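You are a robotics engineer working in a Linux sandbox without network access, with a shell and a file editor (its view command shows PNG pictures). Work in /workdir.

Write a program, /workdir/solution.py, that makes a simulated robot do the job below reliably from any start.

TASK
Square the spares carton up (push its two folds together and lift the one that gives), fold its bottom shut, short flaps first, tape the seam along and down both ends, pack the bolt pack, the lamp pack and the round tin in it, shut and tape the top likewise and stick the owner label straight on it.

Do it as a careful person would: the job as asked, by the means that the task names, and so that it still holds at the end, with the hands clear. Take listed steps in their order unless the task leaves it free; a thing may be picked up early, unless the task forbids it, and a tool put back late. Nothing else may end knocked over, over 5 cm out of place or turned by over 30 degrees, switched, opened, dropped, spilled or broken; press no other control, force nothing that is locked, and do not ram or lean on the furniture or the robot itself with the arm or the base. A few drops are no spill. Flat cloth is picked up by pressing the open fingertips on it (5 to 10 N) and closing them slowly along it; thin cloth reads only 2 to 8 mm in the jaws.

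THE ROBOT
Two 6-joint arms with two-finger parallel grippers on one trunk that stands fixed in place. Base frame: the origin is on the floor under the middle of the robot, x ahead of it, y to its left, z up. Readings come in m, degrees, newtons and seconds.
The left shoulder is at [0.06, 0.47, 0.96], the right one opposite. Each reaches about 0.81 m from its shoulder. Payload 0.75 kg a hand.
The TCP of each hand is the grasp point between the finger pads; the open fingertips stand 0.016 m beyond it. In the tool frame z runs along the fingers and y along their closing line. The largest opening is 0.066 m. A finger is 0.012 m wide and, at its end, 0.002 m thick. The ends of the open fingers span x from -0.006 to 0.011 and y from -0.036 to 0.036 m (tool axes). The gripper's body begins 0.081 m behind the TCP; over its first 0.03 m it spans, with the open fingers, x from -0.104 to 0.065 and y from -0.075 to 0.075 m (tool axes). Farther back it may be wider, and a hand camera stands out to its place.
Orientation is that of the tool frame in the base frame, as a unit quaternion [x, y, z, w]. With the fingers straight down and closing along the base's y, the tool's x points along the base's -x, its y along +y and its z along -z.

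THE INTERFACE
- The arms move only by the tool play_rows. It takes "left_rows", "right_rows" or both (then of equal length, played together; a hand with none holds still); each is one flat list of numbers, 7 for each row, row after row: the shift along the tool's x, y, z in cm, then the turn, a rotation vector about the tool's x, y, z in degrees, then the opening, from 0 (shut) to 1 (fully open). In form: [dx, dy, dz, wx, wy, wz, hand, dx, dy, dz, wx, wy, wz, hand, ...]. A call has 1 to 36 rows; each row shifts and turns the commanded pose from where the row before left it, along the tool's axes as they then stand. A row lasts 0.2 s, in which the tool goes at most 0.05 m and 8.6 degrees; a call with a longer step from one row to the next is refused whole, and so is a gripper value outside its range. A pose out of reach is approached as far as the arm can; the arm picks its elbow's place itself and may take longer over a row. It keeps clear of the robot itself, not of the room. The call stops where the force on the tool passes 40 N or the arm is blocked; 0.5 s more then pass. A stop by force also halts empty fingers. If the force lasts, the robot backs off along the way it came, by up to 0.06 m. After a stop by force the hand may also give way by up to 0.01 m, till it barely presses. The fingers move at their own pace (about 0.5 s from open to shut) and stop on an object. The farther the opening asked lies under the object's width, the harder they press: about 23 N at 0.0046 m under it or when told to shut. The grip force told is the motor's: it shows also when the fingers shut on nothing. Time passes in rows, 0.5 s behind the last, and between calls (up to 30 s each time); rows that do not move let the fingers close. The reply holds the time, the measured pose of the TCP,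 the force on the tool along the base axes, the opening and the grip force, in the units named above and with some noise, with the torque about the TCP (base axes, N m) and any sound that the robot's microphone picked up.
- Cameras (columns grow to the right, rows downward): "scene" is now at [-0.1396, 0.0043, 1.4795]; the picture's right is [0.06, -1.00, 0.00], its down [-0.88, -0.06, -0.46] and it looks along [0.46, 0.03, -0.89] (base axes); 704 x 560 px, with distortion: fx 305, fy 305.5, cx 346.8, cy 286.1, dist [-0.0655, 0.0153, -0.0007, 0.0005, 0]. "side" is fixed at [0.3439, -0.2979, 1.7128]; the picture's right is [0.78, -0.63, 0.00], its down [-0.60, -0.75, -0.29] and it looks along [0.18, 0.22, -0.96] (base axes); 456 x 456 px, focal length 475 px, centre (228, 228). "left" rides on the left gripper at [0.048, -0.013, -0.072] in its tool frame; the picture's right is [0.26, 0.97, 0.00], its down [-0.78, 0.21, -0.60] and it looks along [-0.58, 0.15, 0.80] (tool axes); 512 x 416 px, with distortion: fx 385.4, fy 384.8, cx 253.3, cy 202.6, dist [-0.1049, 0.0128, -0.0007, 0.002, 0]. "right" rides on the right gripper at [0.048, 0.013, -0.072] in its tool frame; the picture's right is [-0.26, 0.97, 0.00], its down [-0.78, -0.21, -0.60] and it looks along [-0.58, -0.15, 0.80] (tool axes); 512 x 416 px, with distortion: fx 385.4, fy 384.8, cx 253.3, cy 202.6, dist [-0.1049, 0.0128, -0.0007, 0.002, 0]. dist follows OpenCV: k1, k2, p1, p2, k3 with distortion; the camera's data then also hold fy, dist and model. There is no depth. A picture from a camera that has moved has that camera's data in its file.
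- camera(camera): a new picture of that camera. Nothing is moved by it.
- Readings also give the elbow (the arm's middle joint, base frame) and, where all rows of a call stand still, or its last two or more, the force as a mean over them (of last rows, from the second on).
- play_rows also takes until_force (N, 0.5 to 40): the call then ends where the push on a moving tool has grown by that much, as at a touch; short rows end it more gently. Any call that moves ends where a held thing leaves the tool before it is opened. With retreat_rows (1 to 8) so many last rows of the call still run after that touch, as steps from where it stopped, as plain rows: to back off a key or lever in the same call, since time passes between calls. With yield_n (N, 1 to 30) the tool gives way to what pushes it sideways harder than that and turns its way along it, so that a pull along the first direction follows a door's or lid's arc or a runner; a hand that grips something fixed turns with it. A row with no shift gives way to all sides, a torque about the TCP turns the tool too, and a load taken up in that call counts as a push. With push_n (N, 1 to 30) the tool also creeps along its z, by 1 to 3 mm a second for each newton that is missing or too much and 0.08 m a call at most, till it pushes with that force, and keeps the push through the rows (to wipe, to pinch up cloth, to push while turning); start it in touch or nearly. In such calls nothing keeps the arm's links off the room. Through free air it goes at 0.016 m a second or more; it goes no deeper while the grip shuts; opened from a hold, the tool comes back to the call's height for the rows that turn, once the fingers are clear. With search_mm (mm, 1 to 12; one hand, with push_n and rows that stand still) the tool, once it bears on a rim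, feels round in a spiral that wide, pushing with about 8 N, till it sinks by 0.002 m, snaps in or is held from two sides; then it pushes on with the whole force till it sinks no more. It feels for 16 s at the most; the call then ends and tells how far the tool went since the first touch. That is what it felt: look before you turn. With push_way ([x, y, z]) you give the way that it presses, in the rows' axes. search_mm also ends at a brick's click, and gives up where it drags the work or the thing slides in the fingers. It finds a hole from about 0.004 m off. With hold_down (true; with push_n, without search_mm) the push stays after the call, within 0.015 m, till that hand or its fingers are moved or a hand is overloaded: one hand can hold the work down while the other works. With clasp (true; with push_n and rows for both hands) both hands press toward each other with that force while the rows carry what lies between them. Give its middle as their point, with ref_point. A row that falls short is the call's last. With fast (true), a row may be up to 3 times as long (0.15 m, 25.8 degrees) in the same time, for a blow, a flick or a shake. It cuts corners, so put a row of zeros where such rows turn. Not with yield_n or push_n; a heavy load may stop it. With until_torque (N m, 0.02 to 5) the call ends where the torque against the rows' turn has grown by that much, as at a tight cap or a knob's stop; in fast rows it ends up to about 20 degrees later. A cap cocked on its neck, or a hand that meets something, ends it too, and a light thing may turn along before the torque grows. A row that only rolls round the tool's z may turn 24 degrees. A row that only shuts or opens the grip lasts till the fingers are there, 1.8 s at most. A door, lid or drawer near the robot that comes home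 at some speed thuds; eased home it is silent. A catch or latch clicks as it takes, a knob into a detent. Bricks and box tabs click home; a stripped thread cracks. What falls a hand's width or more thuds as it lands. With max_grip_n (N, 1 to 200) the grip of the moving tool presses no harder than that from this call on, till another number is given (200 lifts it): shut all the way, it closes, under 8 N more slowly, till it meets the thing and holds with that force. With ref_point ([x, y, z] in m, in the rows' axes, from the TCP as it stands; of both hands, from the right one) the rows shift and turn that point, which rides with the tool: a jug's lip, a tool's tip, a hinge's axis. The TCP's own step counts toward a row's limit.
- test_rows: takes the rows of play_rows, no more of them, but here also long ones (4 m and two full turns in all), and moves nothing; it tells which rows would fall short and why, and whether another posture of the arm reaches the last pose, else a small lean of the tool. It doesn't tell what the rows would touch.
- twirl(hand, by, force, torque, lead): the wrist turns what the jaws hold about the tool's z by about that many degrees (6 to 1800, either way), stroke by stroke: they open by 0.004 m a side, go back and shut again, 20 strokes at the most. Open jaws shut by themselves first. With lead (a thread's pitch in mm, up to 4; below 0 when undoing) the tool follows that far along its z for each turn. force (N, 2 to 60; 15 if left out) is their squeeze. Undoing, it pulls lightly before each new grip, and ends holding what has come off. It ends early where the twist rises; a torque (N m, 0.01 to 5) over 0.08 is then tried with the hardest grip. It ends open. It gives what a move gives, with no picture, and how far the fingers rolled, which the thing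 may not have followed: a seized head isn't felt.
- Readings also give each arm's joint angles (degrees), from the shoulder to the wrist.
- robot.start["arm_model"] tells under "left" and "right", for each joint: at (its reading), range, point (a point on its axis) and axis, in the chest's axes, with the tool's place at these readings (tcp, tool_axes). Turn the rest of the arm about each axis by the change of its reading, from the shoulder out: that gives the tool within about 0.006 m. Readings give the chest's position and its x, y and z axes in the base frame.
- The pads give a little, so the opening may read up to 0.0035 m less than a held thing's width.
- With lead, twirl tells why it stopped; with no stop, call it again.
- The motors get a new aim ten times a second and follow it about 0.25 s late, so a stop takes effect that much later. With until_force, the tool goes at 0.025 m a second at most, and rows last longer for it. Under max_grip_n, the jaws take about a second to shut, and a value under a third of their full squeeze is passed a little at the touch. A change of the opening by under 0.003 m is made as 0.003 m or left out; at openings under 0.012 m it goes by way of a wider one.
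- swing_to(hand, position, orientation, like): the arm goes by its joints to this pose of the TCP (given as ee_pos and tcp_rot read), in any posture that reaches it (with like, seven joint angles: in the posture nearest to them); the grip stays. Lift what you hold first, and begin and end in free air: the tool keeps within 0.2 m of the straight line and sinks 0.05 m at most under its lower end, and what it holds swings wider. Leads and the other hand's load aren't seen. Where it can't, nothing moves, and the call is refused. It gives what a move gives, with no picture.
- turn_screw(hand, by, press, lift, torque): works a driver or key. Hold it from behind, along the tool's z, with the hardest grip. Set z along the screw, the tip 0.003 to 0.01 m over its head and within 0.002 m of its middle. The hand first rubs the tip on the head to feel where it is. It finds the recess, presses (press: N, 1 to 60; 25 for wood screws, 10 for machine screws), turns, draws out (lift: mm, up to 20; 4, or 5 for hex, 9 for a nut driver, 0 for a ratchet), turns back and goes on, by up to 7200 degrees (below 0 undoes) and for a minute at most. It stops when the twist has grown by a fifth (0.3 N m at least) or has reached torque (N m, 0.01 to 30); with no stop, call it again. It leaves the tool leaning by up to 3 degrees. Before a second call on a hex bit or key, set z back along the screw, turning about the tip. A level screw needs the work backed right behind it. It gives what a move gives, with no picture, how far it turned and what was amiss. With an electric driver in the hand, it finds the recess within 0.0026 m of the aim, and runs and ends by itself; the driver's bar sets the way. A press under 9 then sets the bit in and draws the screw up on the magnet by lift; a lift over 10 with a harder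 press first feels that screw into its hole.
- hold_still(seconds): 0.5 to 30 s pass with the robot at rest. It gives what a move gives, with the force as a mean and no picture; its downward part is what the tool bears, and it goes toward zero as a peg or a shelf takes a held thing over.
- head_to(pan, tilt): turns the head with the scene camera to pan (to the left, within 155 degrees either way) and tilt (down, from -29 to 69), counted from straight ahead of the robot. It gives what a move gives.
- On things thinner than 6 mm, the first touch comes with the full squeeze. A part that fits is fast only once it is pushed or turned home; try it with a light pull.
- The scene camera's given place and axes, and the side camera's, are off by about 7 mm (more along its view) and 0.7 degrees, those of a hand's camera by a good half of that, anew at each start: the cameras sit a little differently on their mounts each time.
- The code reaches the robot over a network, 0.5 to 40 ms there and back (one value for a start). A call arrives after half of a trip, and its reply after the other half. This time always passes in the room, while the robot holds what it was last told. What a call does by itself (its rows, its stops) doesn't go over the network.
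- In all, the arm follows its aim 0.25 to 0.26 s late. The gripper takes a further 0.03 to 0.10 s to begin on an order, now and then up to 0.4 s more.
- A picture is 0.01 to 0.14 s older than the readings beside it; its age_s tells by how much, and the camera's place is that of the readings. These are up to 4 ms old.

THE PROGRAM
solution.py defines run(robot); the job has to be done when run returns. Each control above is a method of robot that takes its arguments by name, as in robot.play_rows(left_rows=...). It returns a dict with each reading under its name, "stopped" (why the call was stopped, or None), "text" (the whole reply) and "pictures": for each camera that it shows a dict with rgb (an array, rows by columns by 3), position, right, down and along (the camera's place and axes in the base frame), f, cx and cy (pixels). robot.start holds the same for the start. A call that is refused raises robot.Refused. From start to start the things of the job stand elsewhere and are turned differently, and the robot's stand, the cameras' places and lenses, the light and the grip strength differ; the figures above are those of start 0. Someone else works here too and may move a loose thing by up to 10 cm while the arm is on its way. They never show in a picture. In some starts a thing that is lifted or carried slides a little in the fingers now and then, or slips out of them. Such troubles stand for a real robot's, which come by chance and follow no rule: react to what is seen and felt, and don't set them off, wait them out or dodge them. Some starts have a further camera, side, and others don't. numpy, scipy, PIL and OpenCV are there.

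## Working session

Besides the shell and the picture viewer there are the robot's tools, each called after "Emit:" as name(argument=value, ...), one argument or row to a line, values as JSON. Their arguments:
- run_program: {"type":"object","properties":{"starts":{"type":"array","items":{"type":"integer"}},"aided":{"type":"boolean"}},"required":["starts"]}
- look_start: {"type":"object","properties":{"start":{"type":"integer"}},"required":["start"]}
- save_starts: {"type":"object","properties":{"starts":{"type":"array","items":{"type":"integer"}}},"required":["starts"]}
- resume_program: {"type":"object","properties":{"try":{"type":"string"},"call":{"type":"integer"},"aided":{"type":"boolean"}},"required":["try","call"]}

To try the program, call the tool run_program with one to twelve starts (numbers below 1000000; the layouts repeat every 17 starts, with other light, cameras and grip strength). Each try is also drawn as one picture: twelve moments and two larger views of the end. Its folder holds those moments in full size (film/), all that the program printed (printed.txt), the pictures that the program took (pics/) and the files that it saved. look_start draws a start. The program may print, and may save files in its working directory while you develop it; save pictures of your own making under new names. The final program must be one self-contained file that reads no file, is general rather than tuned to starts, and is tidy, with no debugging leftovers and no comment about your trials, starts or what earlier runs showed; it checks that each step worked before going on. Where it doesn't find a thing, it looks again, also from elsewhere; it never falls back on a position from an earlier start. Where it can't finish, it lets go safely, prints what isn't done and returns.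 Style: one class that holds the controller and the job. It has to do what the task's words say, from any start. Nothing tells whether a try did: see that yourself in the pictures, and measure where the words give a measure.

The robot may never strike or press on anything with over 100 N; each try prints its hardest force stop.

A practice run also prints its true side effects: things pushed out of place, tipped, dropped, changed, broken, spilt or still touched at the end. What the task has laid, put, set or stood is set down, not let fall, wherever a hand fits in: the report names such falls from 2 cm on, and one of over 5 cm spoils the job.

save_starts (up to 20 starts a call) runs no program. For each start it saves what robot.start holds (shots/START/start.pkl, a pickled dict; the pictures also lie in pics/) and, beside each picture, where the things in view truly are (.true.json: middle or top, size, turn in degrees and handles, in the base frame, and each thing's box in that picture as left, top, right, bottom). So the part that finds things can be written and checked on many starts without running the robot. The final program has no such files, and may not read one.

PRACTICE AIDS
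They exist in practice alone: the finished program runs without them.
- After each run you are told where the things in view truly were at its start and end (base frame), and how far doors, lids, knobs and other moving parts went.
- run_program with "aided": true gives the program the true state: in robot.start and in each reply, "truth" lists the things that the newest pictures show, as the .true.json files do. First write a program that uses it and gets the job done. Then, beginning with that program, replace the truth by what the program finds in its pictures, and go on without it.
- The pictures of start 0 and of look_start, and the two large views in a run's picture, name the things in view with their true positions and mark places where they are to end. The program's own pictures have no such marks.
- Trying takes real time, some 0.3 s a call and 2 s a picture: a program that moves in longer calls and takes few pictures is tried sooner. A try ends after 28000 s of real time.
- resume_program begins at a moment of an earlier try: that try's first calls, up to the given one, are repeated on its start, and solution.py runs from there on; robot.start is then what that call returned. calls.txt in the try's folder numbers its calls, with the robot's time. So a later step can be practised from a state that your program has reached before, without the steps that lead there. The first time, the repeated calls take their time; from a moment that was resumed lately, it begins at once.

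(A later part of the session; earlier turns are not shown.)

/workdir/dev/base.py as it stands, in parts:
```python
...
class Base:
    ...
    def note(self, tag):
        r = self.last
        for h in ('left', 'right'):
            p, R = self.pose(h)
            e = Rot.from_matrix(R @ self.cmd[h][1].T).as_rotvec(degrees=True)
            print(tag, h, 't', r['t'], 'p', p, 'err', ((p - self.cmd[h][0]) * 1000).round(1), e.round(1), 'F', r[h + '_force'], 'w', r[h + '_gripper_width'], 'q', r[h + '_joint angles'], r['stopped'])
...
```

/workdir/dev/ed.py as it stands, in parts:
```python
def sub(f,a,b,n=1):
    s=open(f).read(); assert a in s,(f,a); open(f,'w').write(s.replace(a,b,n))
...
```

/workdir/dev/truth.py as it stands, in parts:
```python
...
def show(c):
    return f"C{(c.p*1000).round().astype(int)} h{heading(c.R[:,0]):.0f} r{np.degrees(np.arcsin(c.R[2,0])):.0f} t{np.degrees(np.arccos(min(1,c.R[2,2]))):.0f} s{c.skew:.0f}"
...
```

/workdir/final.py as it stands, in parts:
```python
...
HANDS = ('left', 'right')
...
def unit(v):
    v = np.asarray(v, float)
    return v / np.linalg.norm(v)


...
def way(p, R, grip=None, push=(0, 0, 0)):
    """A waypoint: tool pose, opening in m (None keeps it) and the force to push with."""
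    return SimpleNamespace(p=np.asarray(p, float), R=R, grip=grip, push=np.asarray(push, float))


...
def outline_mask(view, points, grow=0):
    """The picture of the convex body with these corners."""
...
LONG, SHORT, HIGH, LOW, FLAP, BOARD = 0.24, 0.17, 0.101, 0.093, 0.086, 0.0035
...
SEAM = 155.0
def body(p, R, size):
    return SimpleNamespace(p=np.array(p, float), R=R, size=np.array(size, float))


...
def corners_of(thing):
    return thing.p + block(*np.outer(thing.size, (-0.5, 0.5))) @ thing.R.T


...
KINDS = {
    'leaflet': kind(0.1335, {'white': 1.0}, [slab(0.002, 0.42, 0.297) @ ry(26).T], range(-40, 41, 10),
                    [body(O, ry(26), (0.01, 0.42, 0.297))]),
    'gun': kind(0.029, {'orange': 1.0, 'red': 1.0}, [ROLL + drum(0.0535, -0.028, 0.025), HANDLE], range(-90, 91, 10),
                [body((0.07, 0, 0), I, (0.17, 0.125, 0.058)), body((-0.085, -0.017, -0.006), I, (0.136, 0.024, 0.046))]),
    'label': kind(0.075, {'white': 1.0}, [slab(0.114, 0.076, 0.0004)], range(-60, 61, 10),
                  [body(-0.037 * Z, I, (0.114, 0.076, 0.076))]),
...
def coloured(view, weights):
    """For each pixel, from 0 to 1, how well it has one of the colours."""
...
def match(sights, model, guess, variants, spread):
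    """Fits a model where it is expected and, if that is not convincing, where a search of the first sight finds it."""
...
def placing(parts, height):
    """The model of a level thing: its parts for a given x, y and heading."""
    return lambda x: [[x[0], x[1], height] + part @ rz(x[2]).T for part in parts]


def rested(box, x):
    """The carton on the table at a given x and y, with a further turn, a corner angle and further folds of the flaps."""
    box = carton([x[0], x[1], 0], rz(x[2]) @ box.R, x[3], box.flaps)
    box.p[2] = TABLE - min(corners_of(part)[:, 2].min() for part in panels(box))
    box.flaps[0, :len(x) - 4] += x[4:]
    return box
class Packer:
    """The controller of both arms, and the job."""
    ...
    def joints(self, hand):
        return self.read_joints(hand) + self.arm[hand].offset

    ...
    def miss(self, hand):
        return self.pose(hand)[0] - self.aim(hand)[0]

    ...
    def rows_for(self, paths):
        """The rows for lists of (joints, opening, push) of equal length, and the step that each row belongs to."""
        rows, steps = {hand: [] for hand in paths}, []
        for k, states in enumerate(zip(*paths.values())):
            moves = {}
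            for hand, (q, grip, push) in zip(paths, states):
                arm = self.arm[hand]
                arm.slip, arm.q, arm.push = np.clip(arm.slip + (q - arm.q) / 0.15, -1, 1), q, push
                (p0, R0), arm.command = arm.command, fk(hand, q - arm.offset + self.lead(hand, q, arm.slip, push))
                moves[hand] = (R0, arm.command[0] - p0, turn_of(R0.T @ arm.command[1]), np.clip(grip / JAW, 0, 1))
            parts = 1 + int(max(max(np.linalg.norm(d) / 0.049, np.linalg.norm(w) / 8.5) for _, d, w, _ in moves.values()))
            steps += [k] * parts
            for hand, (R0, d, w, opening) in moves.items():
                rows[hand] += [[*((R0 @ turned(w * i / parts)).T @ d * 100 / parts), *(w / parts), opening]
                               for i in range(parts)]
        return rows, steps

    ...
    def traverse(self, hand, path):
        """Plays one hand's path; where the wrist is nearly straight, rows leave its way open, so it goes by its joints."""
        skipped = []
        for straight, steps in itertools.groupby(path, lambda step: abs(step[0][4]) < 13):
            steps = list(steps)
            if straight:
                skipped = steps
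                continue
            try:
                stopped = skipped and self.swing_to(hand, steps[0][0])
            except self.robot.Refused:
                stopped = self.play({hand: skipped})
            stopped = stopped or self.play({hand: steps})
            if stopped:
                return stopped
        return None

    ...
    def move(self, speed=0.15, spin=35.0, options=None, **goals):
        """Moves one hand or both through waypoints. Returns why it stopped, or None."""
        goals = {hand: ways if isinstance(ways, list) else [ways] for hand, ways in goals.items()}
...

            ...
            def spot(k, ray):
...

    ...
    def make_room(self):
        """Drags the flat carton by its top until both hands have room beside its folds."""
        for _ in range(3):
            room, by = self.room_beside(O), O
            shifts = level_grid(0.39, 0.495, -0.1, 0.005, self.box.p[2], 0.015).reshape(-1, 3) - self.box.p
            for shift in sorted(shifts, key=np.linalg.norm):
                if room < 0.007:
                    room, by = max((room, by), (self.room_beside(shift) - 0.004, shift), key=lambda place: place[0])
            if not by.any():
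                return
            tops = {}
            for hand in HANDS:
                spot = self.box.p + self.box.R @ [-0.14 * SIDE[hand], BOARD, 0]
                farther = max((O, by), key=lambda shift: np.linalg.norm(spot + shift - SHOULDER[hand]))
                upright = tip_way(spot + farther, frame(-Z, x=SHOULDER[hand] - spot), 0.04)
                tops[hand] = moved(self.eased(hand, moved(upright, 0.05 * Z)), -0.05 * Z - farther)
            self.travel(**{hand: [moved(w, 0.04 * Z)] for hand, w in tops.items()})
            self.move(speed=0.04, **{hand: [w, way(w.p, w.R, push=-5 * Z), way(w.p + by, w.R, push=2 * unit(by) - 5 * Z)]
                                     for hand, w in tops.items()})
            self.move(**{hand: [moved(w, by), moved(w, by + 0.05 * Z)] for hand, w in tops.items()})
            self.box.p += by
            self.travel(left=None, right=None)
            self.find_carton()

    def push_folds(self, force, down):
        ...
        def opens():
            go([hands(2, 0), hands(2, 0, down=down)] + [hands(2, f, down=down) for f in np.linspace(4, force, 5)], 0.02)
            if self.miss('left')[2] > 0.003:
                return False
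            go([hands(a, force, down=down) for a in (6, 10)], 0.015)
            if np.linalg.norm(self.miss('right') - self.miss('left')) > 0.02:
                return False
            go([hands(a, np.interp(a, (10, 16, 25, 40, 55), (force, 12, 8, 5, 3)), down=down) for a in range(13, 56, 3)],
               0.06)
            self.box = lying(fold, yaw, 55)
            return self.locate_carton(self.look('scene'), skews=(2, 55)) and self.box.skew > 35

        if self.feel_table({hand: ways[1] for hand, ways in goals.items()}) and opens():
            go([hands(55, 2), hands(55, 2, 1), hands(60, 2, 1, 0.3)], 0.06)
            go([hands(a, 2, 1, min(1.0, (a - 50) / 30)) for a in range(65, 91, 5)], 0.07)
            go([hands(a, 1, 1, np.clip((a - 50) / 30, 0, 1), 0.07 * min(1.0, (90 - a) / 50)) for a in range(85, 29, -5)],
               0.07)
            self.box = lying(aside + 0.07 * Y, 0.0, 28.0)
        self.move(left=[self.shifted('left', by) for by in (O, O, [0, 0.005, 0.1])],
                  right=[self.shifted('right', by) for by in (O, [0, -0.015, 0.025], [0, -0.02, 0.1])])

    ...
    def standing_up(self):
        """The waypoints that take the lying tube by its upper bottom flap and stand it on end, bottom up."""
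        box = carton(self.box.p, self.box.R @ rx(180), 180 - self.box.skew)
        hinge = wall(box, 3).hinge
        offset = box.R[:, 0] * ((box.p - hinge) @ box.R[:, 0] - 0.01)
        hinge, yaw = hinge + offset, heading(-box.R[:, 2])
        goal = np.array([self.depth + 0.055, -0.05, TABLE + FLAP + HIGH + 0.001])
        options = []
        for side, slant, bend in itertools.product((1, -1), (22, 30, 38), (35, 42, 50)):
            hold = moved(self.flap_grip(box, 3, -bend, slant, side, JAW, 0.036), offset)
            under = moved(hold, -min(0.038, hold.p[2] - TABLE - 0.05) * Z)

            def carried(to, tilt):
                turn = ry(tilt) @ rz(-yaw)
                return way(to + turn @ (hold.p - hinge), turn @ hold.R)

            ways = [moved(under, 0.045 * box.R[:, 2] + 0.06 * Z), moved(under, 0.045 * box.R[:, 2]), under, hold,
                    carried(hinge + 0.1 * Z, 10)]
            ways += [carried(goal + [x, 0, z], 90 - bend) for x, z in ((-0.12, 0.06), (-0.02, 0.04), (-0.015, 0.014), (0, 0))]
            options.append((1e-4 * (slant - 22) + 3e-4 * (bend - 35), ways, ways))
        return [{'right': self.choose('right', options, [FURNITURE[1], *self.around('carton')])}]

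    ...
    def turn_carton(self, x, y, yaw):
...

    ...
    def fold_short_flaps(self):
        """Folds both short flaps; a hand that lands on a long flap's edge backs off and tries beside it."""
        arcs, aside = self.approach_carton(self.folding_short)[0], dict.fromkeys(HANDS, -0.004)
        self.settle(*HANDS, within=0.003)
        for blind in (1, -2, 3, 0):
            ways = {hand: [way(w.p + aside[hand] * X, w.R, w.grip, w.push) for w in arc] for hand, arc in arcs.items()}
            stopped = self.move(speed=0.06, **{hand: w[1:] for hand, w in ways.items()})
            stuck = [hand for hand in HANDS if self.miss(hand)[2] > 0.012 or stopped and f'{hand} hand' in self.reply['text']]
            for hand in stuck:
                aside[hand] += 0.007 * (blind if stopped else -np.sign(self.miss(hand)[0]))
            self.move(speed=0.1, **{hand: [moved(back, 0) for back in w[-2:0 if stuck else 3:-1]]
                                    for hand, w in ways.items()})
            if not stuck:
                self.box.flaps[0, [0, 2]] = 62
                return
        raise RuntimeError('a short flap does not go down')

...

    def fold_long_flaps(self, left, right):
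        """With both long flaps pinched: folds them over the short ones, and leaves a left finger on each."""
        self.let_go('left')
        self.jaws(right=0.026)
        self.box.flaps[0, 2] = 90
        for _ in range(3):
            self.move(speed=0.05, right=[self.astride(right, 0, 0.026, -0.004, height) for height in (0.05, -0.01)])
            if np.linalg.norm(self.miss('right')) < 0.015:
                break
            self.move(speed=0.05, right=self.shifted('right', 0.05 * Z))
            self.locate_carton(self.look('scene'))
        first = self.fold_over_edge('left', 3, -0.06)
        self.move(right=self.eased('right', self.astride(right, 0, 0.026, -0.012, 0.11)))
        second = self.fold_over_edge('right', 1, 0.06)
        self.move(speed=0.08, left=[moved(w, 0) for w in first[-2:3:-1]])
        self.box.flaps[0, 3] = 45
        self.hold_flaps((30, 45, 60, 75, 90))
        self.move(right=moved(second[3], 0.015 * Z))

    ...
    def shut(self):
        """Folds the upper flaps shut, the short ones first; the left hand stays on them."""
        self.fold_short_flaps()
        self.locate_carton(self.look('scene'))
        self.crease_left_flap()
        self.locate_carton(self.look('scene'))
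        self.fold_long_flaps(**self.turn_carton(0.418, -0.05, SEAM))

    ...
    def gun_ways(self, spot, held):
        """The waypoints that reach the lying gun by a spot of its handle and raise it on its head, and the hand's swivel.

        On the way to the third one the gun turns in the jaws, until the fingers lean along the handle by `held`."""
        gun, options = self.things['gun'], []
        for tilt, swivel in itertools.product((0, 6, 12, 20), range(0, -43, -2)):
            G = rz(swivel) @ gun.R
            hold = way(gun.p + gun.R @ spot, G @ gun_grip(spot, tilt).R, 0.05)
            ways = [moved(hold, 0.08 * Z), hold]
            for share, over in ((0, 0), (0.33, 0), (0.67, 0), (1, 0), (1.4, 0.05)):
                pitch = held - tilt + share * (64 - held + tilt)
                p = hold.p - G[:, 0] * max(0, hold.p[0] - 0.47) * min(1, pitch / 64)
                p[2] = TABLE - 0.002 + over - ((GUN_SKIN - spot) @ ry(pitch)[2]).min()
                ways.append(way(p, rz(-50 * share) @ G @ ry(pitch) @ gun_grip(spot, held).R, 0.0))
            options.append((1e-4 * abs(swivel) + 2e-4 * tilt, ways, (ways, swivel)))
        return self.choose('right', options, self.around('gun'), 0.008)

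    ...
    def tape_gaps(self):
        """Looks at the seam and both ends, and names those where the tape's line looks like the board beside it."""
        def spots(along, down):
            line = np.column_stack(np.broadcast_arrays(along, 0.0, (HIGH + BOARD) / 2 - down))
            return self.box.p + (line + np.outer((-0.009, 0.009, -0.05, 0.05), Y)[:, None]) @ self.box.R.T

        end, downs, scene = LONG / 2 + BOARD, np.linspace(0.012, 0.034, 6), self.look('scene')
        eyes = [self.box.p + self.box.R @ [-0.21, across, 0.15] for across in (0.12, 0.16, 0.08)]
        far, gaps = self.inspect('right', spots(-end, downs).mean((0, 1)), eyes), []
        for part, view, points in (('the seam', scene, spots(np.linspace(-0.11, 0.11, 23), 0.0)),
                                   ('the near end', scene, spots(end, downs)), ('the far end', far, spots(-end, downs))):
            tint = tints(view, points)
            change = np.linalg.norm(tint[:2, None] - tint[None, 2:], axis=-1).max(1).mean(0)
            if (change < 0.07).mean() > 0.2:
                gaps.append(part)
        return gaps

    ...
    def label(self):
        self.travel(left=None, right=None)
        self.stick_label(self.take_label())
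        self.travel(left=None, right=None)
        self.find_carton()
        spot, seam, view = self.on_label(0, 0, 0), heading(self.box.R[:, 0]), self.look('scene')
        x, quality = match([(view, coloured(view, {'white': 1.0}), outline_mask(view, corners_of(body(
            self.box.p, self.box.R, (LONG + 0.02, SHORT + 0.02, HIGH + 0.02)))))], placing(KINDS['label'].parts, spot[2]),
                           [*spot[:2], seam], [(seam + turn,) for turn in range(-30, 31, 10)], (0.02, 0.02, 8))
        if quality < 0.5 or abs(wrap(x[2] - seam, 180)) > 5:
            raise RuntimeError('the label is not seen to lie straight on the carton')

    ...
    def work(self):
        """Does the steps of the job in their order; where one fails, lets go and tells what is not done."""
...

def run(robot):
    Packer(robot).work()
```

```bash
cd /workdir && cat > /tmp/e1.py <<'E'
exec(open('dev/ed.py').read())
sub('src/c_xfind.py',"""[body((0.07, 0, 0), I, (0.17, 0.125, 0.058)), body((-0.085, -0.017, -0.006), I, (0.136, 0.024, 0.046))]),""",
"""[body((0.07, 0, 0), I, (0.17, 0.125, 0.058)),
                 body((-0.085, -0.017, -0.006), I, (0.136, 0.024, 0.046))]),""")
sub('src/c_xfind.py',"The carton on the table at a given x and y, with a further turn, a corner angle and further folds of the flaps.","The carton on the table, given x, y, a further turn, a corner angle and further folds of the flaps.")
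sub('src/d_motion.py',"""parts = 1 + int(max(max(np.linalg.norm(d) / 0.049, np.linalg.norm(w) / 8.5) for _, d, w, _ in moves.values()))""",
"""parts = 1 + int(max(max(np.linalg.norm(d) / 0.049, np.linalg.norm(w) / 8.5)
                                for _, d, w, _ in moves.values()))""")
sub('src/d_motion.py',"Plays one hand's path; where the wrist is nearly straight, rows leave its way open, so it goes by its joints.","Plays one hand's path; where a nearly straight wrist leaves the way open, it goes by its joints.")
sub('src/h_square.py',"""self.move(speed=0.04, **{hand: [w, way(w.p, w.R, push=-5 * Z), way(w.p + by, w.R, push=2 * unit(by) - 5 * Z)]
                                     for hand, w in tops.items()})""",
"""drag = 2 * unit(by) - 5 * Z
            self.move(speed=0.04, **{hand: [w, way(w.p, w.R, push=-5 * Z), way(w.p + by, w.R, push=drag)]
                                     for hand, w in tops.items()})""")
sub('src/h_square.py',"""(force, 12, 8, 5, 3)), down=down) for a in range(13, 56, 3)],
               0.06)""","""(force, 12, 8, 5, 3)), down=down)
                for a in range(13, 56, 3)], 0.06)""")
sub('src/h_square.py',"""0.07 * min(1.0, (90 - a) / 50)) for a in range(85, 29, -5)],
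               0.07)""","""0.07 * min(1.0, (90 - a) / 50))
                for a in range(85, 29, -5)], 0.07)""")
sub('src/h_square.py',"""90 - bend) for x, z in ((-0.12""","""90 - bend)
                     for x, z in ((-0.12""")
sub('src/i_fold.py',"""stuck = [hand for hand in HANDS if self.miss(hand)[2] > 0.012 or""","""stuck = [hand for hand in HANDS
                     if self.miss(hand)[2] > 0.012 or""")
sub('src/j_tape.py',"The waypoints that reach the lying gun by a spot of its handle and raise it on its head, and the hand's swivel.","The waypoints that take the lying gun by a spot of its handle and raise it on its head; the hand's swivel.")
sub('src/j_tape.py',"""('the near end', scene, spots(end, downs)), ('the far end', far, spots(-end, downs))):""","""('the near end', scene, spots(end, downs)),
                                   ('the far end', far, spots(-end, downs))):""")
sub('src/l_label.py',"""        x, quality = match([(view, coloured(view, {'white': 1.0}), outline_mask(view, corners_of(body(
            self.box.p, self.box.R, (LONG + 0.02, SHORT + 0.02, HIGH + 0.02)))))], placing(KINDS['label'].parts, spot[2]),
""","""        within = outline_mask(view, corners_of(body(self.box.p, self.box.R, (LONG + 0.02, SHORT + 0.02, HIGH + 0.02))))
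        x, quality = match([(view, coloured(view, {'white': 1.0}), within)], placing(KINDS['label'].parts, spot[2]),
""")
sub('src/i_fold.py',"def fold_long_flaps(self, left, right):","def fold_long_flaps(self, right):")
sub('src/i_fold.py',"self.fold_long_flaps(**self.turn_carton(0.418, -0.05, SEAM))","self.fold_long_flaps(self.turn_carton(0.418, -0.05, SEAM)['right'])")
E
python3 /tmp/e1.py && cat > mkfinal <<'E'
#!/bin/bash
cd /workdir; cat src/[a-y]*.py | grep -v '^ *self\.note(' > final.py
printf '\n\ndef run(robot):\n    Packer(robot).work()\n' >> final.py
python3 - <<'P'
import re
s=open('final.py').read()
s=re.sub(r'\n+(class |def |# -{5})',r'\n\n\n\1',s)
s=re.sub(r'(\n# -{5}.*)\n+',r'\1\n\n',s)
s=re.sub(r'\n{4,}','\n\n\n',s)
open('final.py','w').write(s)
P
python3 -m py_compile final.py && cp final.py solution.py; wc -l final.py; grep -n "self.note\|traceback\|show(" final.py; awk 'length>120' final.py
E
grep -n "fold_long_flaps" -r src dev/dev.py dev/w.py; ./mkfinal; timeout 280 dev/all.sh 3 2>&1 | cut -c1-100; ./mkfinal; cp final.py final_v1.py
```

```text
src/i_fold.py:161:    def fold_long_flaps(self, right):
src/i_fold.py:198:        self.fold_long_flaps(self.turn_carton(0.418, -0.05, SEAM)['right'])
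2048 final.py
3: robot time 593 cpu 37 least [(118, -0.009), (119, -0.042), (120, -0.036), (121, 0.011), (122, 0.0
2048 final.py
```

Emit:
run_program(
  starts=[200,201,202,203,204,205,206,207,208,209],
)

```text
start 200: the program ran to its end; ended at 677 s after 343 calls; force stops 0; side effects: none; picture: runs/085_start200/film.png
truly, at the start (base frame, m): spares carton middle [0.391, 0.079, 0.722], turned -91.0 degrees; bolt pack middle [0.299, 0.267, 0.737], turned 42.0 degrees; spares carton inside top [0.346, 0.08, 0.808], turned -91.0 degrees; lamp pack middle [0.274, -0.324, 0.74], turned -77.0 degrees; round tin middle [0.387, 0.463, 0.735], turned 119.0 degrees; owner label middle [0.508, 0.264, 0.795], turned -86.0 degrees; label feeder middle [0.534, 0.266, 0.757], turned -86.0 degrees; spares carton back bottom flap middle [0.293, -0.088, 0.732], turned to 0.0 degrees (shut 90.0, open 0.0); spares carton front bottom flap middle [0.297, 0.081, 0.722], turned to 0.0 degrees (shut 90.0, open 0.0); spares carton back wall middle [0.387, -0.091, 0.732], turned to 178.0 degrees (shut 90.0, open 0.0); spares carton left bottom flap middle [0.302, 0.116, 0.729], turned to 0.0 degrees (shut 90.0, open 0.0); spares carton left wall middle [0.392, 0.114, 0.729], turned to 2.0 degrees (shut 90.0, open 0.0); spares carton back top flap middle [0.481, -0.093, 0.732], turned to 0.0 degrees (shut 90.0, open 0.0); spares carton left top flap middle [0.482, 0.112, 0.729], turned to 0.0 degrees (shut 90.0, open 0.0); spares carton front top flap middle [0.485, 0.077, 0.722], turned to 0.0 degrees (shut 90.0, open 0.0)
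truly, at the end (base frame, m): spares carton middle [0.385, -0.125, 0.772], turned 156.0 degrees; bolt pack middle [0.419, 0.0, 0.743], turned 67.0 degrees; spares carton inside top [0.42, -0.045, 0.728], turned 156.0 degrees; lamp pack middle [0.467, -0.035, 0.747], turned 72.0 degrees; round tin middle [0.505, -0.077, 0.743], turned 117.0 degrees; owner label middle [0.406, -0.08, 0.825], turned -114.0 degrees; red tape gun middle [0.46, -0.354, 0.749], turned -7.0 degrees; label feeder middle [0.534, 0.266, 0.757], turned -86.0 degrees
truly, parts that move: spares carton back bottom flap turns from 90 (shut) to 0 (open) degrees: 0 at the start, -16 to 90.3 on the way, 90 at the end; spares carton front bottom flap turns from 90 (shut) to 0 (open) degrees: 0 at the start, -0.2 to 90.4 on the way, 90 at the end; spares carton back wall turns from 90 (shut) to 0 (open) degrees: 178 at the start, 82.1 to 178 on the way, 91.5 at the end; spares carton left bottom flap turns from 90 (shut) to 0 (open) degrees: 0 at the start, 0 to 168.8 on the way, 89.7 at the end; spares carton left wall turns from 90 (shut) to 0 (open) degrees: 2 at the start, 2 to 97.9 on the way, 88.5 at the end; spares carton back top flap turns from 90 (shut) to 0 (open) degrees: 0 at the start, -1.7 to 90.4 on the way, 90.2 at the end; spares carton left top flap turns from 90 (shut) to 0 (open) degrees: 0 at the start, -2.1 to 126 on the way, 90 at the end; spares carton front top flap turns from 90 (shut) to 0 (open) degrees: 0 at the start, -1.6 to 90.3 on the way, 90.3 at the end

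start 201: the program ran to its end; ended at 730 s after 349 calls; force stops 0; side effects: none; picture: runs/085_start201/film.png
truly, at the start (base frame, m): spares carton middle [0.495, 0.05, 0.722], turned -90.0 degrees; bolt pack middle [0.395, 0.26, 0.737], turned -86.0 degrees; spares carton inside top [0.45, 0.05, 0.808], turned -90.0 degrees; lamp pack middle [0.383, -0.32, 0.74], turned -93.0 degrees; round tin middle [0.476, 0.429, 0.735], turned -39.0 degrees; owner label middle [0.535, 0.265, 0.795], turned -90.0 degrees; spares carton back bottom flap middle [0.401, -0.12, 0.732], turned to 0.0 degrees (shut 90.0, open 0.0); spares carton left bottom flap middle [0.405, 0.085, 0.729], turned to 0.0 degrees (shut 90.0, open 0.0); spares carton front bottom flap middle [0.401, 0.05, 0.722], turned to 0.0 degrees (shut 90.0, open 0.0); label feeder middle [0.561, 0.265, 0.757], turned -90.0 degrees; spares carton back wall middle [0.495, -0.12, 0.732], turned to 178.0 degrees (shut 90.0, open 0.0); spares carton left wall middle [0.495, 0.085, 0.729], turned to 2.0 degrees (shut 90.0, open 0.0); spares carton back top flap middle [0.589, -0.12, 0.732], turned to 0.0 degrees (shut 90.0, open 0.0); spares carton left top flap middle [0.585, 0.085, 0.729], turned to 0.0 degrees (shut 90.0, open 0.0); spares carton front top flap middle [0.589, 0.05, 0.722], turned to 0.0 degrees (shut 90.0, open 0.0)
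truly, at the end (base frame, m): spares carton middle [0.382, -0.127, 0.772], turned 155.0 degrees; bolt pack middle [0.416, -0.001, 0.743], turned 67.0 degrees; lamp pack middle [0.466, -0.039, 0.747], turned -112.0 degrees; round tin middle [0.503, -0.08, 0.743], turned -35.0 degrees; owner label middle [0.401, -0.082, 0.825], turned -114.0 degrees; red tape gun middle [0.554, -0.383, 0.749], turned -4.0 degrees
truly, parts that move: spares carton back bottom flap turns from 90 (shut) to 0 (open) degrees: 0 at the start, -17.8 to 90.3 on the way, 90 at the end; spares carton left bottom flap turns from 90 (shut) to 0 (open) degrees: 0 at the start, -0.6 to 171.8 on the way, 89.7 at the end; spares carton front bottom flap turns from 90 (shut) to 0 (open) degrees: 0 at the start, -0.3 to 90.4 on the way, 90 at the end; spares carton back wall turns from 90 (shut) to 0 (open) degrees: 178 at the start, 82 to 178 on the way, 92.2 at the end; spares carton left wall turns from 90 (shut) to 0 (open) degrees: 2 at the start, 2 to 98 on the way, 87.8 at the end; spares carton back top flap turns from 90 (shut) to 0 (open) degrees: 0 at the start, -0.9 to 90.4 on the way, 90.2 at the end; spares carton left top flap turns from 90 (shut) to 0 (open) degrees: 0 at the start, -2 to 126 on the way, 90 at the end; spares carton front top flap turns from 90 (shut) to 0 (open) degrees: 0 at the start, -1.9 to 90.3 on the way, 90.3 at the end

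start 202: the program ran to its end; ended at 39 s after 32 calls; force stops 0; side effects: none; picture: runs/085_start202/film.png
truly, at the start (base frame, m): spares carton middle [0.495, 0.05, 0.722], turned -90.0 degrees; bolt pack middle [0.391, 0.249, 0.737], turned 104.0 degrees; spares carton inside top [0.45, 0.05, 0.808], turned -90.0 degrees; lamp pack middle [0.383, -0.32, 0.74], turned -93.0 degrees; round tin middle [0.432, 0.443, 0.735], turned -144.0 degrees; owner label middle [0.535, 0.265, 0.795], turned -90.0 degrees; label feeder middle [0.561, 0.265, 0.757], turned -90.0 degrees; spares carton left bottom flap middle [0.405, 0.085, 0.729], turned to 0.0 degrees (shut 90.0, open 0.0); spares carton back bottom flap middle [0.401, -0.12, 0.732], turned to 0.0 degrees (shut 90.0, open 0.0); spares carton left wall middle [0.495, 0.085, 0.729], turned to 2.0 degrees (shut 90.0, open 0.0); spares carton right bottom flap middle [0.405, -0.155, 0.725], turned to -0.0 degrees (shut 90.0, open 0.0); spares carton front bottom flap middle [0.401, 0.05, 0.722], turned to 0.0 degrees (shut 90.0, open 0.0); spares carton left top flap middle [0.585, 0.085, 0.729], turned to 0.0 degrees (shut 90.0, open 0.0); spares carton back wall middle [0.495, -0.12, 0.732], turned to 178.0 degrees (shut 90.0, open 0.0); spares carton right wall middle [0.495, -0.155, 0.725], turned to 2.0 degrees (shut 90.0, open 0.0); spares carton front top flap middle [0.589, 0.05, 0.722], turned to 0.0 degrees (shut 90.0, open 0.0)
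truly, at the end (base frame, m): bolt pack middle [0.391, 0.249, 0.737], turned 104.0 degrees; spares carton inside top [0.45, 0.05, 0.808], turned -90.0 degrees; lamp pack middle [0.383, -0.32, 0.74], turned -93.0 degrees; round tin middle [0.432, 0.443, 0.735], turned -144.0 degrees; owner label middle [0.535, 0.265, 0.795], turned -90.0 degrees; red tape gun middle [0.569, -0.371, 0.749], turned 10.0 degrees; label feeder middle [0.561, 0.265, 0.757], turned -90.0 degrees
truly, parts that move: spares carton left bottom flap turns from 90 (shut) to 0 (open) degrees: 0 at the start, 0 to 0 on the way, 0 at the end; spares carton back bottom flap turns from 90 (shut) to 0 (open) degrees: 0 at the start, 0 to 0 on the way, 0 at the end; spares carton left wall turns from 90 (shut) to 0 (open) degrees: 2 at the start, 2 to 2 on the way, 2 at the end; spares carton right bottom flap turns from 90 (shut) to 0 (open) degrees: -0 at the start, -0 to -0 on the way, -0 at the end; spares carton front bottom flap turns from 90 (shut) to 0 (open) degrees: 0 at the start, 0 to 0 on the way, 0 at the end; spares carton left top flap turns from 90 (shut) to 0 (open) degrees: 0 at the start, 0 to 0 on the way, 0 at the end; spares carton back wall turns from 90 (shut) to 0 (open) degrees: 178 at the start, 178 to 178 on the way, 178 at the end; spares carton right wall turns from 90 (shut) to 0 (open) degrees: 2 at the start, 2 to 2 on the way, 2 at the end
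Stopped, as the hand cameras disagree about the table. Not done: looking the table over, squaring the carton up, folding the bottom shut, taping the bottom, packing, folding the top shut, taping the top, labelling

start 203: the program ran to its end; ended at 714 s after 348 calls; force stops 0; side effects: none; picture: runs/085_start203/film.png
truly, at the start (base frame, m): spares carton middle [0.495, 0.05, 0.722], turned -90.0 degrees; bolt pack middle [0.401, 0.305, 0.737], turned -141.0 degrees; spares carton inside top [0.45, 0.05, 0.808], turned -90.0 degrees; lamp pack middle [0.383, -0.32, 0.74], turned -93.0 degrees; round tin middle [0.461, 0.409, 0.735], turned -146.0 degrees; owner label middle [0.535, 0.265, 0.795], turned -90.0 degrees; label feeder middle [0.561, 0.265, 0.757], turned -90.0 degrees; spares carton back bottom flap middle [0.401, -0.12, 0.732], turned to 0.0 degrees (shut 90.0, open 0.0); spares carton right bottom flap middle [0.405, -0.155, 0.725], turned to -0.0 degrees (shut 90.0, open 0.0); spares carton left bottom flap middle [0.405, 0.085, 0.729], turned to 0.0 degrees (shut 90.0, open 0.0); spares carton back wall middle [0.495, -0.12, 0.732], turned to 178.0 degrees (shut 90.0, open 0.0); spares carton front bottom flap middle [0.401, 0.05, 0.722], turned to 0.0 degrees (shut 90.0, open 0.0); spares carton left wall middle [0.495, 0.085, 0.729], turned to 2.0 degrees (shut 90.0, open 0.0); spares carton right wall middle [0.495, -0.155, 0.725], turned to 2.0 degrees (shut 90.0, open 0.0); spares carton left top flap middle [0.585, 0.085, 0.729], turned to 0.0 degrees (shut 90.0, open 0.0); spares carton back top flap middle [0.589, -0.12, 0.732], turned to 0.0 degrees (shut 90.0, open 0.0)
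truly, at the end (base frame, m): spares carton middle [0.384, -0.128, 0.772], turned 155.0 degrees; bolt pack middle [0.416, -0.01, 0.743], turned -114.0 degrees; spares carton inside top [0.421, -0.05, 0.728], turned 155.0 degrees; lamp pack middle [0.466, -0.041, 0.747], turned -112.0 degrees; round tin middle [0.503, -0.085, 0.743], turned -142.0 degrees; owner label middle [0.4, -0.084, 0.825], turned -114.0 degrees; red tape gun middle [0.554, -0.387, 0.749], turned -4.0 degrees
truly, parts that move: spares carton back bottom flap turns from 90 (shut) to 0 (open) degrees: 0 at the start, -18.9 to 90.3 on the way, 90 at the end; spares carton right bottom flap turns from 90 (shut) to 0 (open) degrees: -0 at the start, -0.7 to 126.9 on the way, 89.7 at the end; spares carton left bottom flap turns from 90 (shut) to 0 (open) degrees: 0 at the start, -0.5 to 172 on the way, 89.7 at the end; spares carton back wall turns from 90 (shut) to 0 (open) degrees: 178 at the start, 84.2 to 178 on the way, 92.3 at the end; spares carton front bottom flap turns from 90 (shut) to 0 (open) degrees: 0 at the start, -1.5 to 90.4 on the way, 90 at the end; spares carton left wall turns from 90 (shut) to 0 (open) degrees: 2 at the start, 2 to 95.8 on the way, 87.7 at the end; spares carton right wall turns from 90 (shut) to 0 (open) degrees: 2 at the start, 2 to 95.8 on the way, 87.7 at the end; spares carton left top flap turns from 90 (shut) to 0 (open) degrees: 0 at the start, -2.1 to 126.1 on the way, 90 at the end

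start 204: the program ran to its end; ended at 982 s after 414 calls; force stops 3, the hardest at 40 N; side effects: none; picture: runs/085_start204/film.png
truly, at the start (base frame, m): spares carton middle [0.477, 0.029, 0.722], turned -89.0 degrees; bolt pack middle [0.457, 0.393, 0.737], turned 155.0 degrees; spares carton inside top [0.432, 0.028, 0.808], turned -89.0 degrees; lamp pack middle [0.377, -0.319, 0.74], turned -97.0 degrees; round tin middle [0.397, 0.298, 0.735], turned -112.0 degrees; owner label middle [0.508, 0.259, 0.795], turned -90.0 degrees; spares carton front bottom flap middle [0.383, 0.027, 0.722], turned to 0.0 degrees (shut 90.0, open 0.0); spares carton left bottom flap middle [0.386, 0.063, 0.729], turned to 0.0 degrees (shut 90.0, open 0.0); spares carton back bottom flap middle [0.386, -0.143, 0.732], turned to 0.0 degrees (shut 90.0, open 0.0); spares carton left wall middle [0.476, 0.064, 0.729], turned to 2.0 degrees (shut 90.0, open 0.0); spares carton back wall middle [0.48, -0.141, 0.732], turned to 178.0 degrees (shut 90.0, open 0.0); label feeder middle [0.534, 0.259, 0.757], turned -90.0 degrees; spares carton front top flap middle [0.571, 0.03, 0.722], turned to 0.0 degrees (shut 90.0, open 0.0); spares carton left top flap middle [0.566, 0.065, 0.729], turned to 0.0 degrees (shut 90.0, open 0.0); spares carton back top flap middle [0.573, -0.14, 0.732], turned to 0.0 degrees (shut 90.0, open 0.0)
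truly, at the end (base frame, m): spares carton middle [0.382, -0.129, 0.772], turned 155.0 degrees; bolt pack middle [0.423, -0.006, 0.743], turned -114.0 degrees; spares carton inside top [0.419, -0.05, 0.728], turned 155.0 degrees; lamp pack middle [0.466, -0.047, 0.747], turned 62.0 degrees; round tin middle [0.503, -0.085, 0.743], turned -133.0 degrees; owner label middle [0.397, -0.084, 0.825], turned -115.0 degrees
truly, parts that move: spares carton front bottom flap turns from 90 (shut) to 0 (open) degrees: 0 at the start, -1.5 to 90.5 on the way, 90 at the end; spares carton left bottom flap turns from 90 (shut) to 0 (open) degrees: 0 at the start, -0.1 to 172 on the way, 89.7 at the end; spares carton back bottom flap turns from 90 (shut) to 0 (open) degrees: 0 at the start, -15.8 to 90.4 on the way, 90 at the end; spares carton left wall turns from 90 (shut) to 0 (open) degrees: 2 at the start, 2 to 96.3 on the way, 88.8 at the end; spares carton back wall turns from 90 (shut) to 0 (open) degrees: 178 at the start, 83.7 to 178 on the way, 91.2 at the end; spares carton front top flap turns from 90 (shut) to 0 (open) degrees: 0 at the start, -1.4 to 90.3 on the way, 90.3 at the end; spares carton left top flap turns from 90 (shut) to 0 (open) degrees: 0 at the start, -1.9 to 126 on the way, 90 at the end; spares carton back top flap turns from 90 (shut) to 0 (open) degrees: 0 at the start, -2.1 to 90.4 on the way, 90.2 at the end

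start 205: the program ran to its end; ended at 748 s after 363 calls; force stops 0; side effects: none; picture: runs/085_start205/film.png
truly, at the start (base frame, m): spares carton middle [0.445, 0.05, 0.722], turned -90.0 degrees; bolt pack middle [0.424, 0.384, 0.737], turned -80.0 degrees; spares carton inside top [0.4, 0.05, 0.808], turned -90.0 degrees; lamp pack middle [0.333, -0.32, 0.74], turned -93.0 degrees; round tin middle [0.318, 0.305, 0.735], turned -167.0 degrees; owner label middle [0.485, 0.265, 0.795], turned -90.0 degrees; label feeder middle [0.511, 0.265, 0.757], turned -90.0 degrees; spares carton back bottom flap middle [0.351, -0.12, 0.732], turned to 0.0 degrees (shut 90.0, open 0.0); spares carton front bottom flap middle [0.351, 0.05, 0.722], turned to 0.0 degrees (shut 90.0, open 0.0); spares carton left bottom flap middle [0.355, 0.085, 0.729], turned to 0.0 degrees (shut 90.0, open 0.0); spares carton back wall middle [0.445, -0.12, 0.732], turned to 178.0 degrees (shut 90.0, open 0.0); spares carton left wall middle [0.445, 0.085, 0.729], turned to 2.0 degrees (shut 90.0, open 0.0); spares carton left top flap middle [0.535, 0.085, 0.729], turned to 0.0 degrees (shut 90.0, open 0.0); spares carton back top flap middle [0.539, -0.12, 0.732], turned to 0.0 degrees (shut 90.0, open 0.0); spares carton front top flap middle [0.539, 0.05, 0.722], turned to 0.0 degrees (shut 90.0, open 0.0)
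truly, at the end (base frame, m): spares carton middle [0.386, -0.123, 0.772], turned 156.0 degrees; bolt pack middle [0.416, 0.001, 0.743], turned 67.0 degrees; spares carton inside top [0.421, -0.044, 0.728], turned 156.0 degrees; lamp pack middle [0.467, -0.036, 0.747], turned -115.0 degrees; round tin middle [0.505, -0.075, 0.743], turned 113.0 degrees; owner label middle [0.403, -0.078, 0.825], turned -113.0 degrees; red tape gun middle [0.503, -0.382, 0.749], turned -4.0 degrees; label feeder middle [0.511, 0.265, 0.757], turned -90.0 degrees
truly, parts that move: spares carton back bottom flap turns from 90 (shut) to 0 (open) degrees: 0 at the start, -14.7 to 90.3 on the way, 90 at the end; spares carton front bottom flap turns from 90 (shut) to 0 (open) degrees: 0 at the start, -1.5 to 90.4 on the way, 90 at the end; spares carton left bottom flap turns from 90 (shut) to 0 (open) degrees: 0 at the start, -0.3 to 172 on the way, 89.7 at the end; spares carton back wall turns from 90 (shut) to 0 (open) degrees: 178 at the start, 81.3 to 178 on the way, 92.1 at the end; spares carton left wall turns from 90 (shut) to 0 (open) degrees: 2 at the start, 2 to 98.7 on the way, 87.9 at the end; spares carton left top flap turns from 90 (shut) to 0 (open) degrees: 0 at the start, -2 to 126.1 on the way, 90 at the end; spares carton back top flap turns from 90 (shut) to 0 (open) degrees: 0 at the start, -1.4 to 90.4 on the way, 90.2 at the end; spares carton front top flap turns from 90 (shut) to 0 (open) degrees: 0 at the start, -0.7 to 90.3 on the way, 90.3 at the end

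start 206: the program ran to its end; ended at 732 s after 373 calls; force stops 0; side effects: none; picture: runs/085_start206/film.png
truly, at the start (base frame, m): spares carton middle [0.495, 0.05, 0.722], turned -90.0 degrees; bolt pack middle [0.512, 0.404, 0.737], turned 94.0 degrees; spares carton inside top [0.45, 0.05, 0.808], turned -90.0 degrees; lamp pack middle [0.359, -0.394, 0.74], turned -92.0 degrees; round tin middle [0.366, 0.248, 0.735], turned -16.0 degrees; owner label middle [0.535, 0.265, 0.795], turned -90.0 degrees; spares carton left bottom flap middle [0.405, 0.085, 0.729], turned to 0.0 degrees (shut 90.0, open 0.0); spares carton front bottom flap middle [0.401, 0.05, 0.722], turned to 0.0 degrees (shut 90.0, open 0.0); spares carton back bottom flap middle [0.401, -0.12, 0.732], turned to 0.0 degrees (shut 90.0, open 0.0); spares carton left wall middle [0.495, 0.085, 0.729], turned to 2.0 degrees (shut 90.0, open 0.0); label feeder middle [0.561, 0.265, 0.757], turned -90.0 degrees; spares carton back wall middle [0.495, -0.12, 0.732], turned to 178.0 degrees (shut 90.0, open 0.0); spares carton left top flap middle [0.585, 0.085, 0.729], turned to 0.0 degrees (shut 90.0, open 0.0); spares carton front top flap middle [0.589, 0.05, 0.722], turned to 0.0 degrees (shut 90.0, open 0.0)
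truly, at the end (base frame, m): spares carton middle [0.38, -0.133, 0.772], turned 155.0 degrees; bolt pack middle [0.412, -0.009, 0.743], turned -115.0 degrees; spares carton inside top [0.417, -0.054, 0.728], turned 155.0 degrees; lamp pack middle [0.466, -0.042, 0.747], turned -114.0 degrees; round tin middle [0.5, -0.088, 0.743], turned -68.0 degrees; owner label middle [0.398, -0.088, 0.825], turned -116.0 degrees; red tape gun middle [0.561, -0.388, 0.749], turned -8.0 degrees
truly, parts that move: spares carton left bottom flap turns from 90 (shut) to 0 (open) degrees: 0 at the start, 0 to 172 on the way, 89.7 at the end; spares carton front bottom flap turns from 90 (shut) to 0 (open) degrees: 0 at the start, -1.5 to 90.4 on the way, 90 at the end; spares carton back bottom flap turns from 90 (shut) to 0 (open) degrees: 0 at the start, -14.1 to 90.3 on the way, 90 at the end; spares carton left wall turns from 90 (shut) to 0 (open) degrees: 2 at the start, 2 to 97.2 on the way, 87.7 at the end; spares carton back wall turns from 90 (shut) to 0 (open) degrees: 178 at the start, 82.8 to 178 on the way, 92.3 at the end; spares carton left top flap turns from 90 (shut) to 0 (open) degrees: 0 at the start, -1.4 to 124.9 on the way, 90 at the end; spares carton front top flap turns from 90 (shut) to 0 (open) degrees: 0 at the start, 0 to 90.4 on the way, 90.3 at the end; spares carton back top flap turns from 90 (shut) to 0 (open) degrees: 0 at the start, -1.4 to 90.4 on the way, 90.2 at the end

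start 207: the program ran to its end; ended at 786 s after 420 calls; force stops 0; side effects: none; picture: runs/085_start207/film.png
truly, at the start (base frame, m): spares carton middle [0.495, 0.05, 0.722], turned -90.0 degrees; bolt pack middle [0.435, 0.268, 0.737], turned -21.0 degrees; spares carton inside top [0.45, 0.05, 0.808], turned -90.0 degrees; lamp pack middle [0.35, -0.357, 0.74], turned -79.0 degrees; round tin middle [0.387, 0.455, 0.735], turned 65.0 degrees; owner label middle [0.535, 0.265, 0.795], turned -90.0 degrees; spares carton back bottom flap middle [0.401, -0.12, 0.732], turned to 0.0 degrees (shut 90.0, open 0.0); spares carton right bottom flap middle [0.405, -0.155, 0.725], turned to -0.0 degrees (shut 90.0, open 0.0); spares carton front bottom flap middle [0.401, 0.05, 0.722], turned to 0.0 degrees (shut 90.0, open 0.0); spares carton back wall middle [0.495, -0.12, 0.732], turned to 178.0 degrees (shut 90.0, open 0.0); label feeder middle [0.561, 0.265, 0.757], turned -90.0 degrees; spares carton left bottom flap middle [0.405, 0.085, 0.729], turned to 0.0 degrees (shut 90.0, open 0.0); spares carton right wall middle [0.495, -0.155, 0.725], turned to 2.0 degrees (shut 90.0, open 0.0); spares carton left wall middle [0.495, 0.085, 0.729], turned to 2.0 degrees (shut 90.0, open 0.0); spares carton back top flap middle [0.589, -0.12, 0.732], turned to 0.0 degrees (shut 90.0, open 0.0); spares carton right top flap middle [0.585, -0.155, 0.725], turned to -0.0 degrees (shut 90.0, open 0.0)
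truly, at the end (base frame, m): spares carton middle [0.381, -0.133, 0.772], turned 154.0 degrees; bolt pack middle [0.417, -0.014, 0.743], turned 65.0 degrees; spares carton inside top [0.419, -0.055, 0.728], turned 154.0 degrees; lamp pack middle [0.465, -0.048, 0.747], turned 65.0 degrees; round tin middle [0.5, -0.093, 0.743], turned 71.0 degrees; owner label middle [0.399, -0.088, 0.825], turned -115.0 degrees; red tape gun middle [0.558, -0.385, 0.749], turned -4.0 degrees
truly, parts that move: spares carton back bottom flap turns from 90 (shut) to 0 (open) degrees: 0 at the start, -20 to 90.3 on the way, 90 at the end; spares carton right bottom flap turns from 90 (shut) to 0 (open) degrees: -0 at the start, -1.3 to 127.5 on the way, 89.7 at the end; spares carton front bottom flap turns from 90 (shut) to 0 (open) degrees: 0 at the start, 0 to 90.4 on the way, 90 at the end; spares carton back wall turns from 90 (shut) to 0 (open) degrees: 178 at the start, 84.3 to 178 on the way, 92.1 at the end; spares carton left bottom flap turns from 90 (shut) to 0 (open) degrees: 0 at the start, -0.5 to 169.1 on the way, 89.7 at the end; spares carton right wall turns from 90 (shut) to 0 (open) degrees: 2 at the start, 2 to 95.7 on the way, 87.9 at the end; spares carton left wall turns from 90 (shut) to 0 (open) degrees: 2 at the start, 2 to 95.7 on the way, 87.9 at the end; spares carton back top flap turns from 90 (shut) to 0 (open) degrees: 0 at the start, -2 to 90.4 on the way, 90.2 at the end

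start 208: the program ran to its end; ended at 681 s after 339 calls; force stops 0; side effects: none; picture: runs/085_start208/film.png
truly, at the start (base frame, m): spares carton middle [0.472, 0.027, 0.722], turned -96.0 degrees; bolt pack middle [0.464, 0.27, 0.737], turned -111.0 degrees; spares carton inside top [0.428, 0.032, 0.808], turned -96.0 degrees; lamp pack middle [0.375, -0.337, 0.74], turned -84.0 degrees; round tin middle [0.466, 0.425, 0.735], turned -114.0 degrees; owner label middle [0.61, 0.249, 0.795], turned -96.0 degrees; spares carton back bottom flap middle [0.361, -0.132, 0.732], turned to 0.0 degrees (shut 90.0, open 0.0); spares carton back wall middle [0.454, -0.142, 0.732], turned to 178.0 degrees (shut 90.0, open 0.0); spares carton front bottom flap middle [0.379, 0.037, 0.722], turned to 0.0 degrees (shut 90.0, open 0.0); spares carton left bottom flap middle [0.387, 0.072, 0.729], turned to 0.0 degrees (shut 90.0, open 0.0); spares carton left wall middle [0.476, 0.062, 0.729], turned to 2.0 degrees (shut 90.0, open 0.0); spares carton back top flap middle [0.547, -0.152, 0.732], turned to 0.0 degrees (shut 90.0, open 0.0); spares carton front top flap middle [0.566, 0.017, 0.722], turned to 0.0 degrees (shut 90.0, open 0.0); label feeder middle [0.635, 0.247, 0.757], turned -96.0 degrees; spares carton left top flap middle [0.565, 0.052, 0.729], turned to 0.0 degrees (shut 90.0, open 0.0)
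truly, at the end (base frame, m): spares carton middle [0.384, -0.13, 0.772], turned 155.0 degrees; bolt pack middle [0.416, -0.011, 0.743], turned -114.0 degrees; spares carton inside top [0.421, -0.052, 0.728], turned 155.0 degrees; lamp pack middle [0.465, -0.047, 0.747], turned 62.0 degrees; round tin middle [0.502, -0.084, 0.743], turned -105.0 degrees; owner label middle [0.404, -0.086, 0.825], turned -114.0 degrees; red tape gun middle [0.566, -0.376, 0.749], turned -6.0 degrees
truly, parts that move: spares carton back bottom flap turns from 90 (shut) to 0 (open) degrees: 0 at the start, -17.5 to 90.3 on the way, 90 at the end; spares carton back wall turns from 90 (shut) to 0 (open) degrees: 178 at the start, 82.1 to 178 on the way, 92.2 at the end; spares carton front bottom flap turns from 90 (shut) to 0 (open) degrees: 0 at the start, -0.8 to 90.3 on the way, 90 at the end; spares carton left bottom flap turns from 90 (shut) to 0 (open) degrees: 0 at the start, -0.2 to 167.9 on the way, 89.7 at the end; spares carton left wall turns from 90 (shut) to 0 (open) degrees: 2 at the start, 2 to 97.9 on the way, 87.8 at the end; spares carton back top flap turns from 90 (shut) to 0 (open) degrees: 0 at the start, -2.2 to 90.4 on the way, 90.2 at the end; spares carton front top flap turns from 90 (shut) to 0 (open) degrees: 0 at the start, -2 to 90.3 on the way, 90.3 at the end; spares carton left top flap turns from 90 (shut) to 0 (open) degrees: 0 at the start, -2 to 126 on the way, 90 at the end

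start 209: the program ran to its end; ended at 705 s after 361 calls; force stops 0; side effects: none; picture: runs/085_start209/film.png
truly, at the start (base frame, m): spares carton middle [0.495, 0.05, 0.722], turned -90.0 degrees; bolt pack middle [0.364, 0.302, 0.737], turned -118.0 degrees; spares carton inside top [0.45, 0.05, 0.808], turned -90.0 degrees; lamp pack middle [0.383, -0.32, 0.74], turned -93.0 degrees; round tin middle [0.395, 0.417, 0.735], turned 18.0 degrees; owner label middle [0.535, 0.265, 0.795], turned -90.0 degrees; spares carton left bottom flap middle [0.405, 0.085, 0.729], turned to 0.0 degrees (shut 90.0, open 0.0); label feeder middle [0.561, 0.265, 0.757], turned -90.0 degrees; spares carton front bottom flap middle [0.401, 0.05, 0.722], turned to 0.0 degrees (shut 90.0, open 0.0); spares carton back bottom flap middle [0.401, -0.12, 0.732], turned to 0.0 degrees (shut 90.0, open 0.0); spares carton left wall middle [0.495, 0.085, 0.729], turned to 2.0 degrees (shut 90.0, open 0.0); spares carton back wall middle [0.495, -0.12, 0.732], turned to 178.0 degrees (shut 90.0, open 0.0); spares carton left top flap middle [0.585, 0.085, 0.729], turned to 0.0 degrees (shut 90.0, open 0.0); spares carton front top flap middle [0.589, 0.05, 0.722], turned to 0.0 degrees (shut 90.0, open 0.0); spares carton back top flap middle [0.589, -0.12, 0.732], turned to 0.0 degrees (shut 90.0, open 0.0)
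truly, at the end (base frame, m): spares carton middle [0.389, -0.128, 0.772], turned 155.0 degrees; bolt pack middle [0.426, -0.005, 0.743], turned -115.0 degrees; spares carton inside top [0.426, -0.049, 0.728], turned 155.0 degrees; lamp pack middle [0.472, -0.042, 0.747], turned -114.0 degrees; round tin middle [0.509, -0.082, 0.743], turned 22.0 degrees; owner label middle [0.408, -0.083, 0.825], turned -115.0 degrees; red tape gun middle [0.555, -0.389, 0.749], turned -5.0 degrees; label feeder middle [0.561, 0.265, 0.757], turned -90.0 degrees
truly, parts that move: spares carton left bottom flap turns from 90 (shut) to 0 (open) degrees: 0 at the start, -0.6 to 171.1 on the way, 89.7 at the end; spares carton front bottom flap turns from 90 (shut) to 0 (open) degrees: 0 at the start, -0.2 to 90.4 on the way, 90 at the end; spares carton back bottom flap turns from 90 (shut) to 0 (open) degrees: 0 at the start, -17.8 to 90.3 on the way, 90 at the end; spares carton left wall turns from 90 (shut) to 0 (open) degrees: 2 at the start, 2 to 96.5 on the way, 87.8 at the end; spares carton back wall turns from 90 (shut) to 0 (open) degrees: 178 at the start, 83.5 to 178 on the way, 92.2 at the end; spares carton left top flap turns from 90 (shut) to 0 (open) degrees: 0 at the start, -2.1 to 126.1 on the way, 90 at the end; spares carton front top flap turns from 90 (shut) to 0 (open) degrees: 0 at the start, -1.9 to 90.3 on the way, 90.3 at the end; spares carton back top flap turns from 90 (shut) to 0 (open) degrees: 0 at the start, -1.5 to 90.4 on the way, 90.2 at the end
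```

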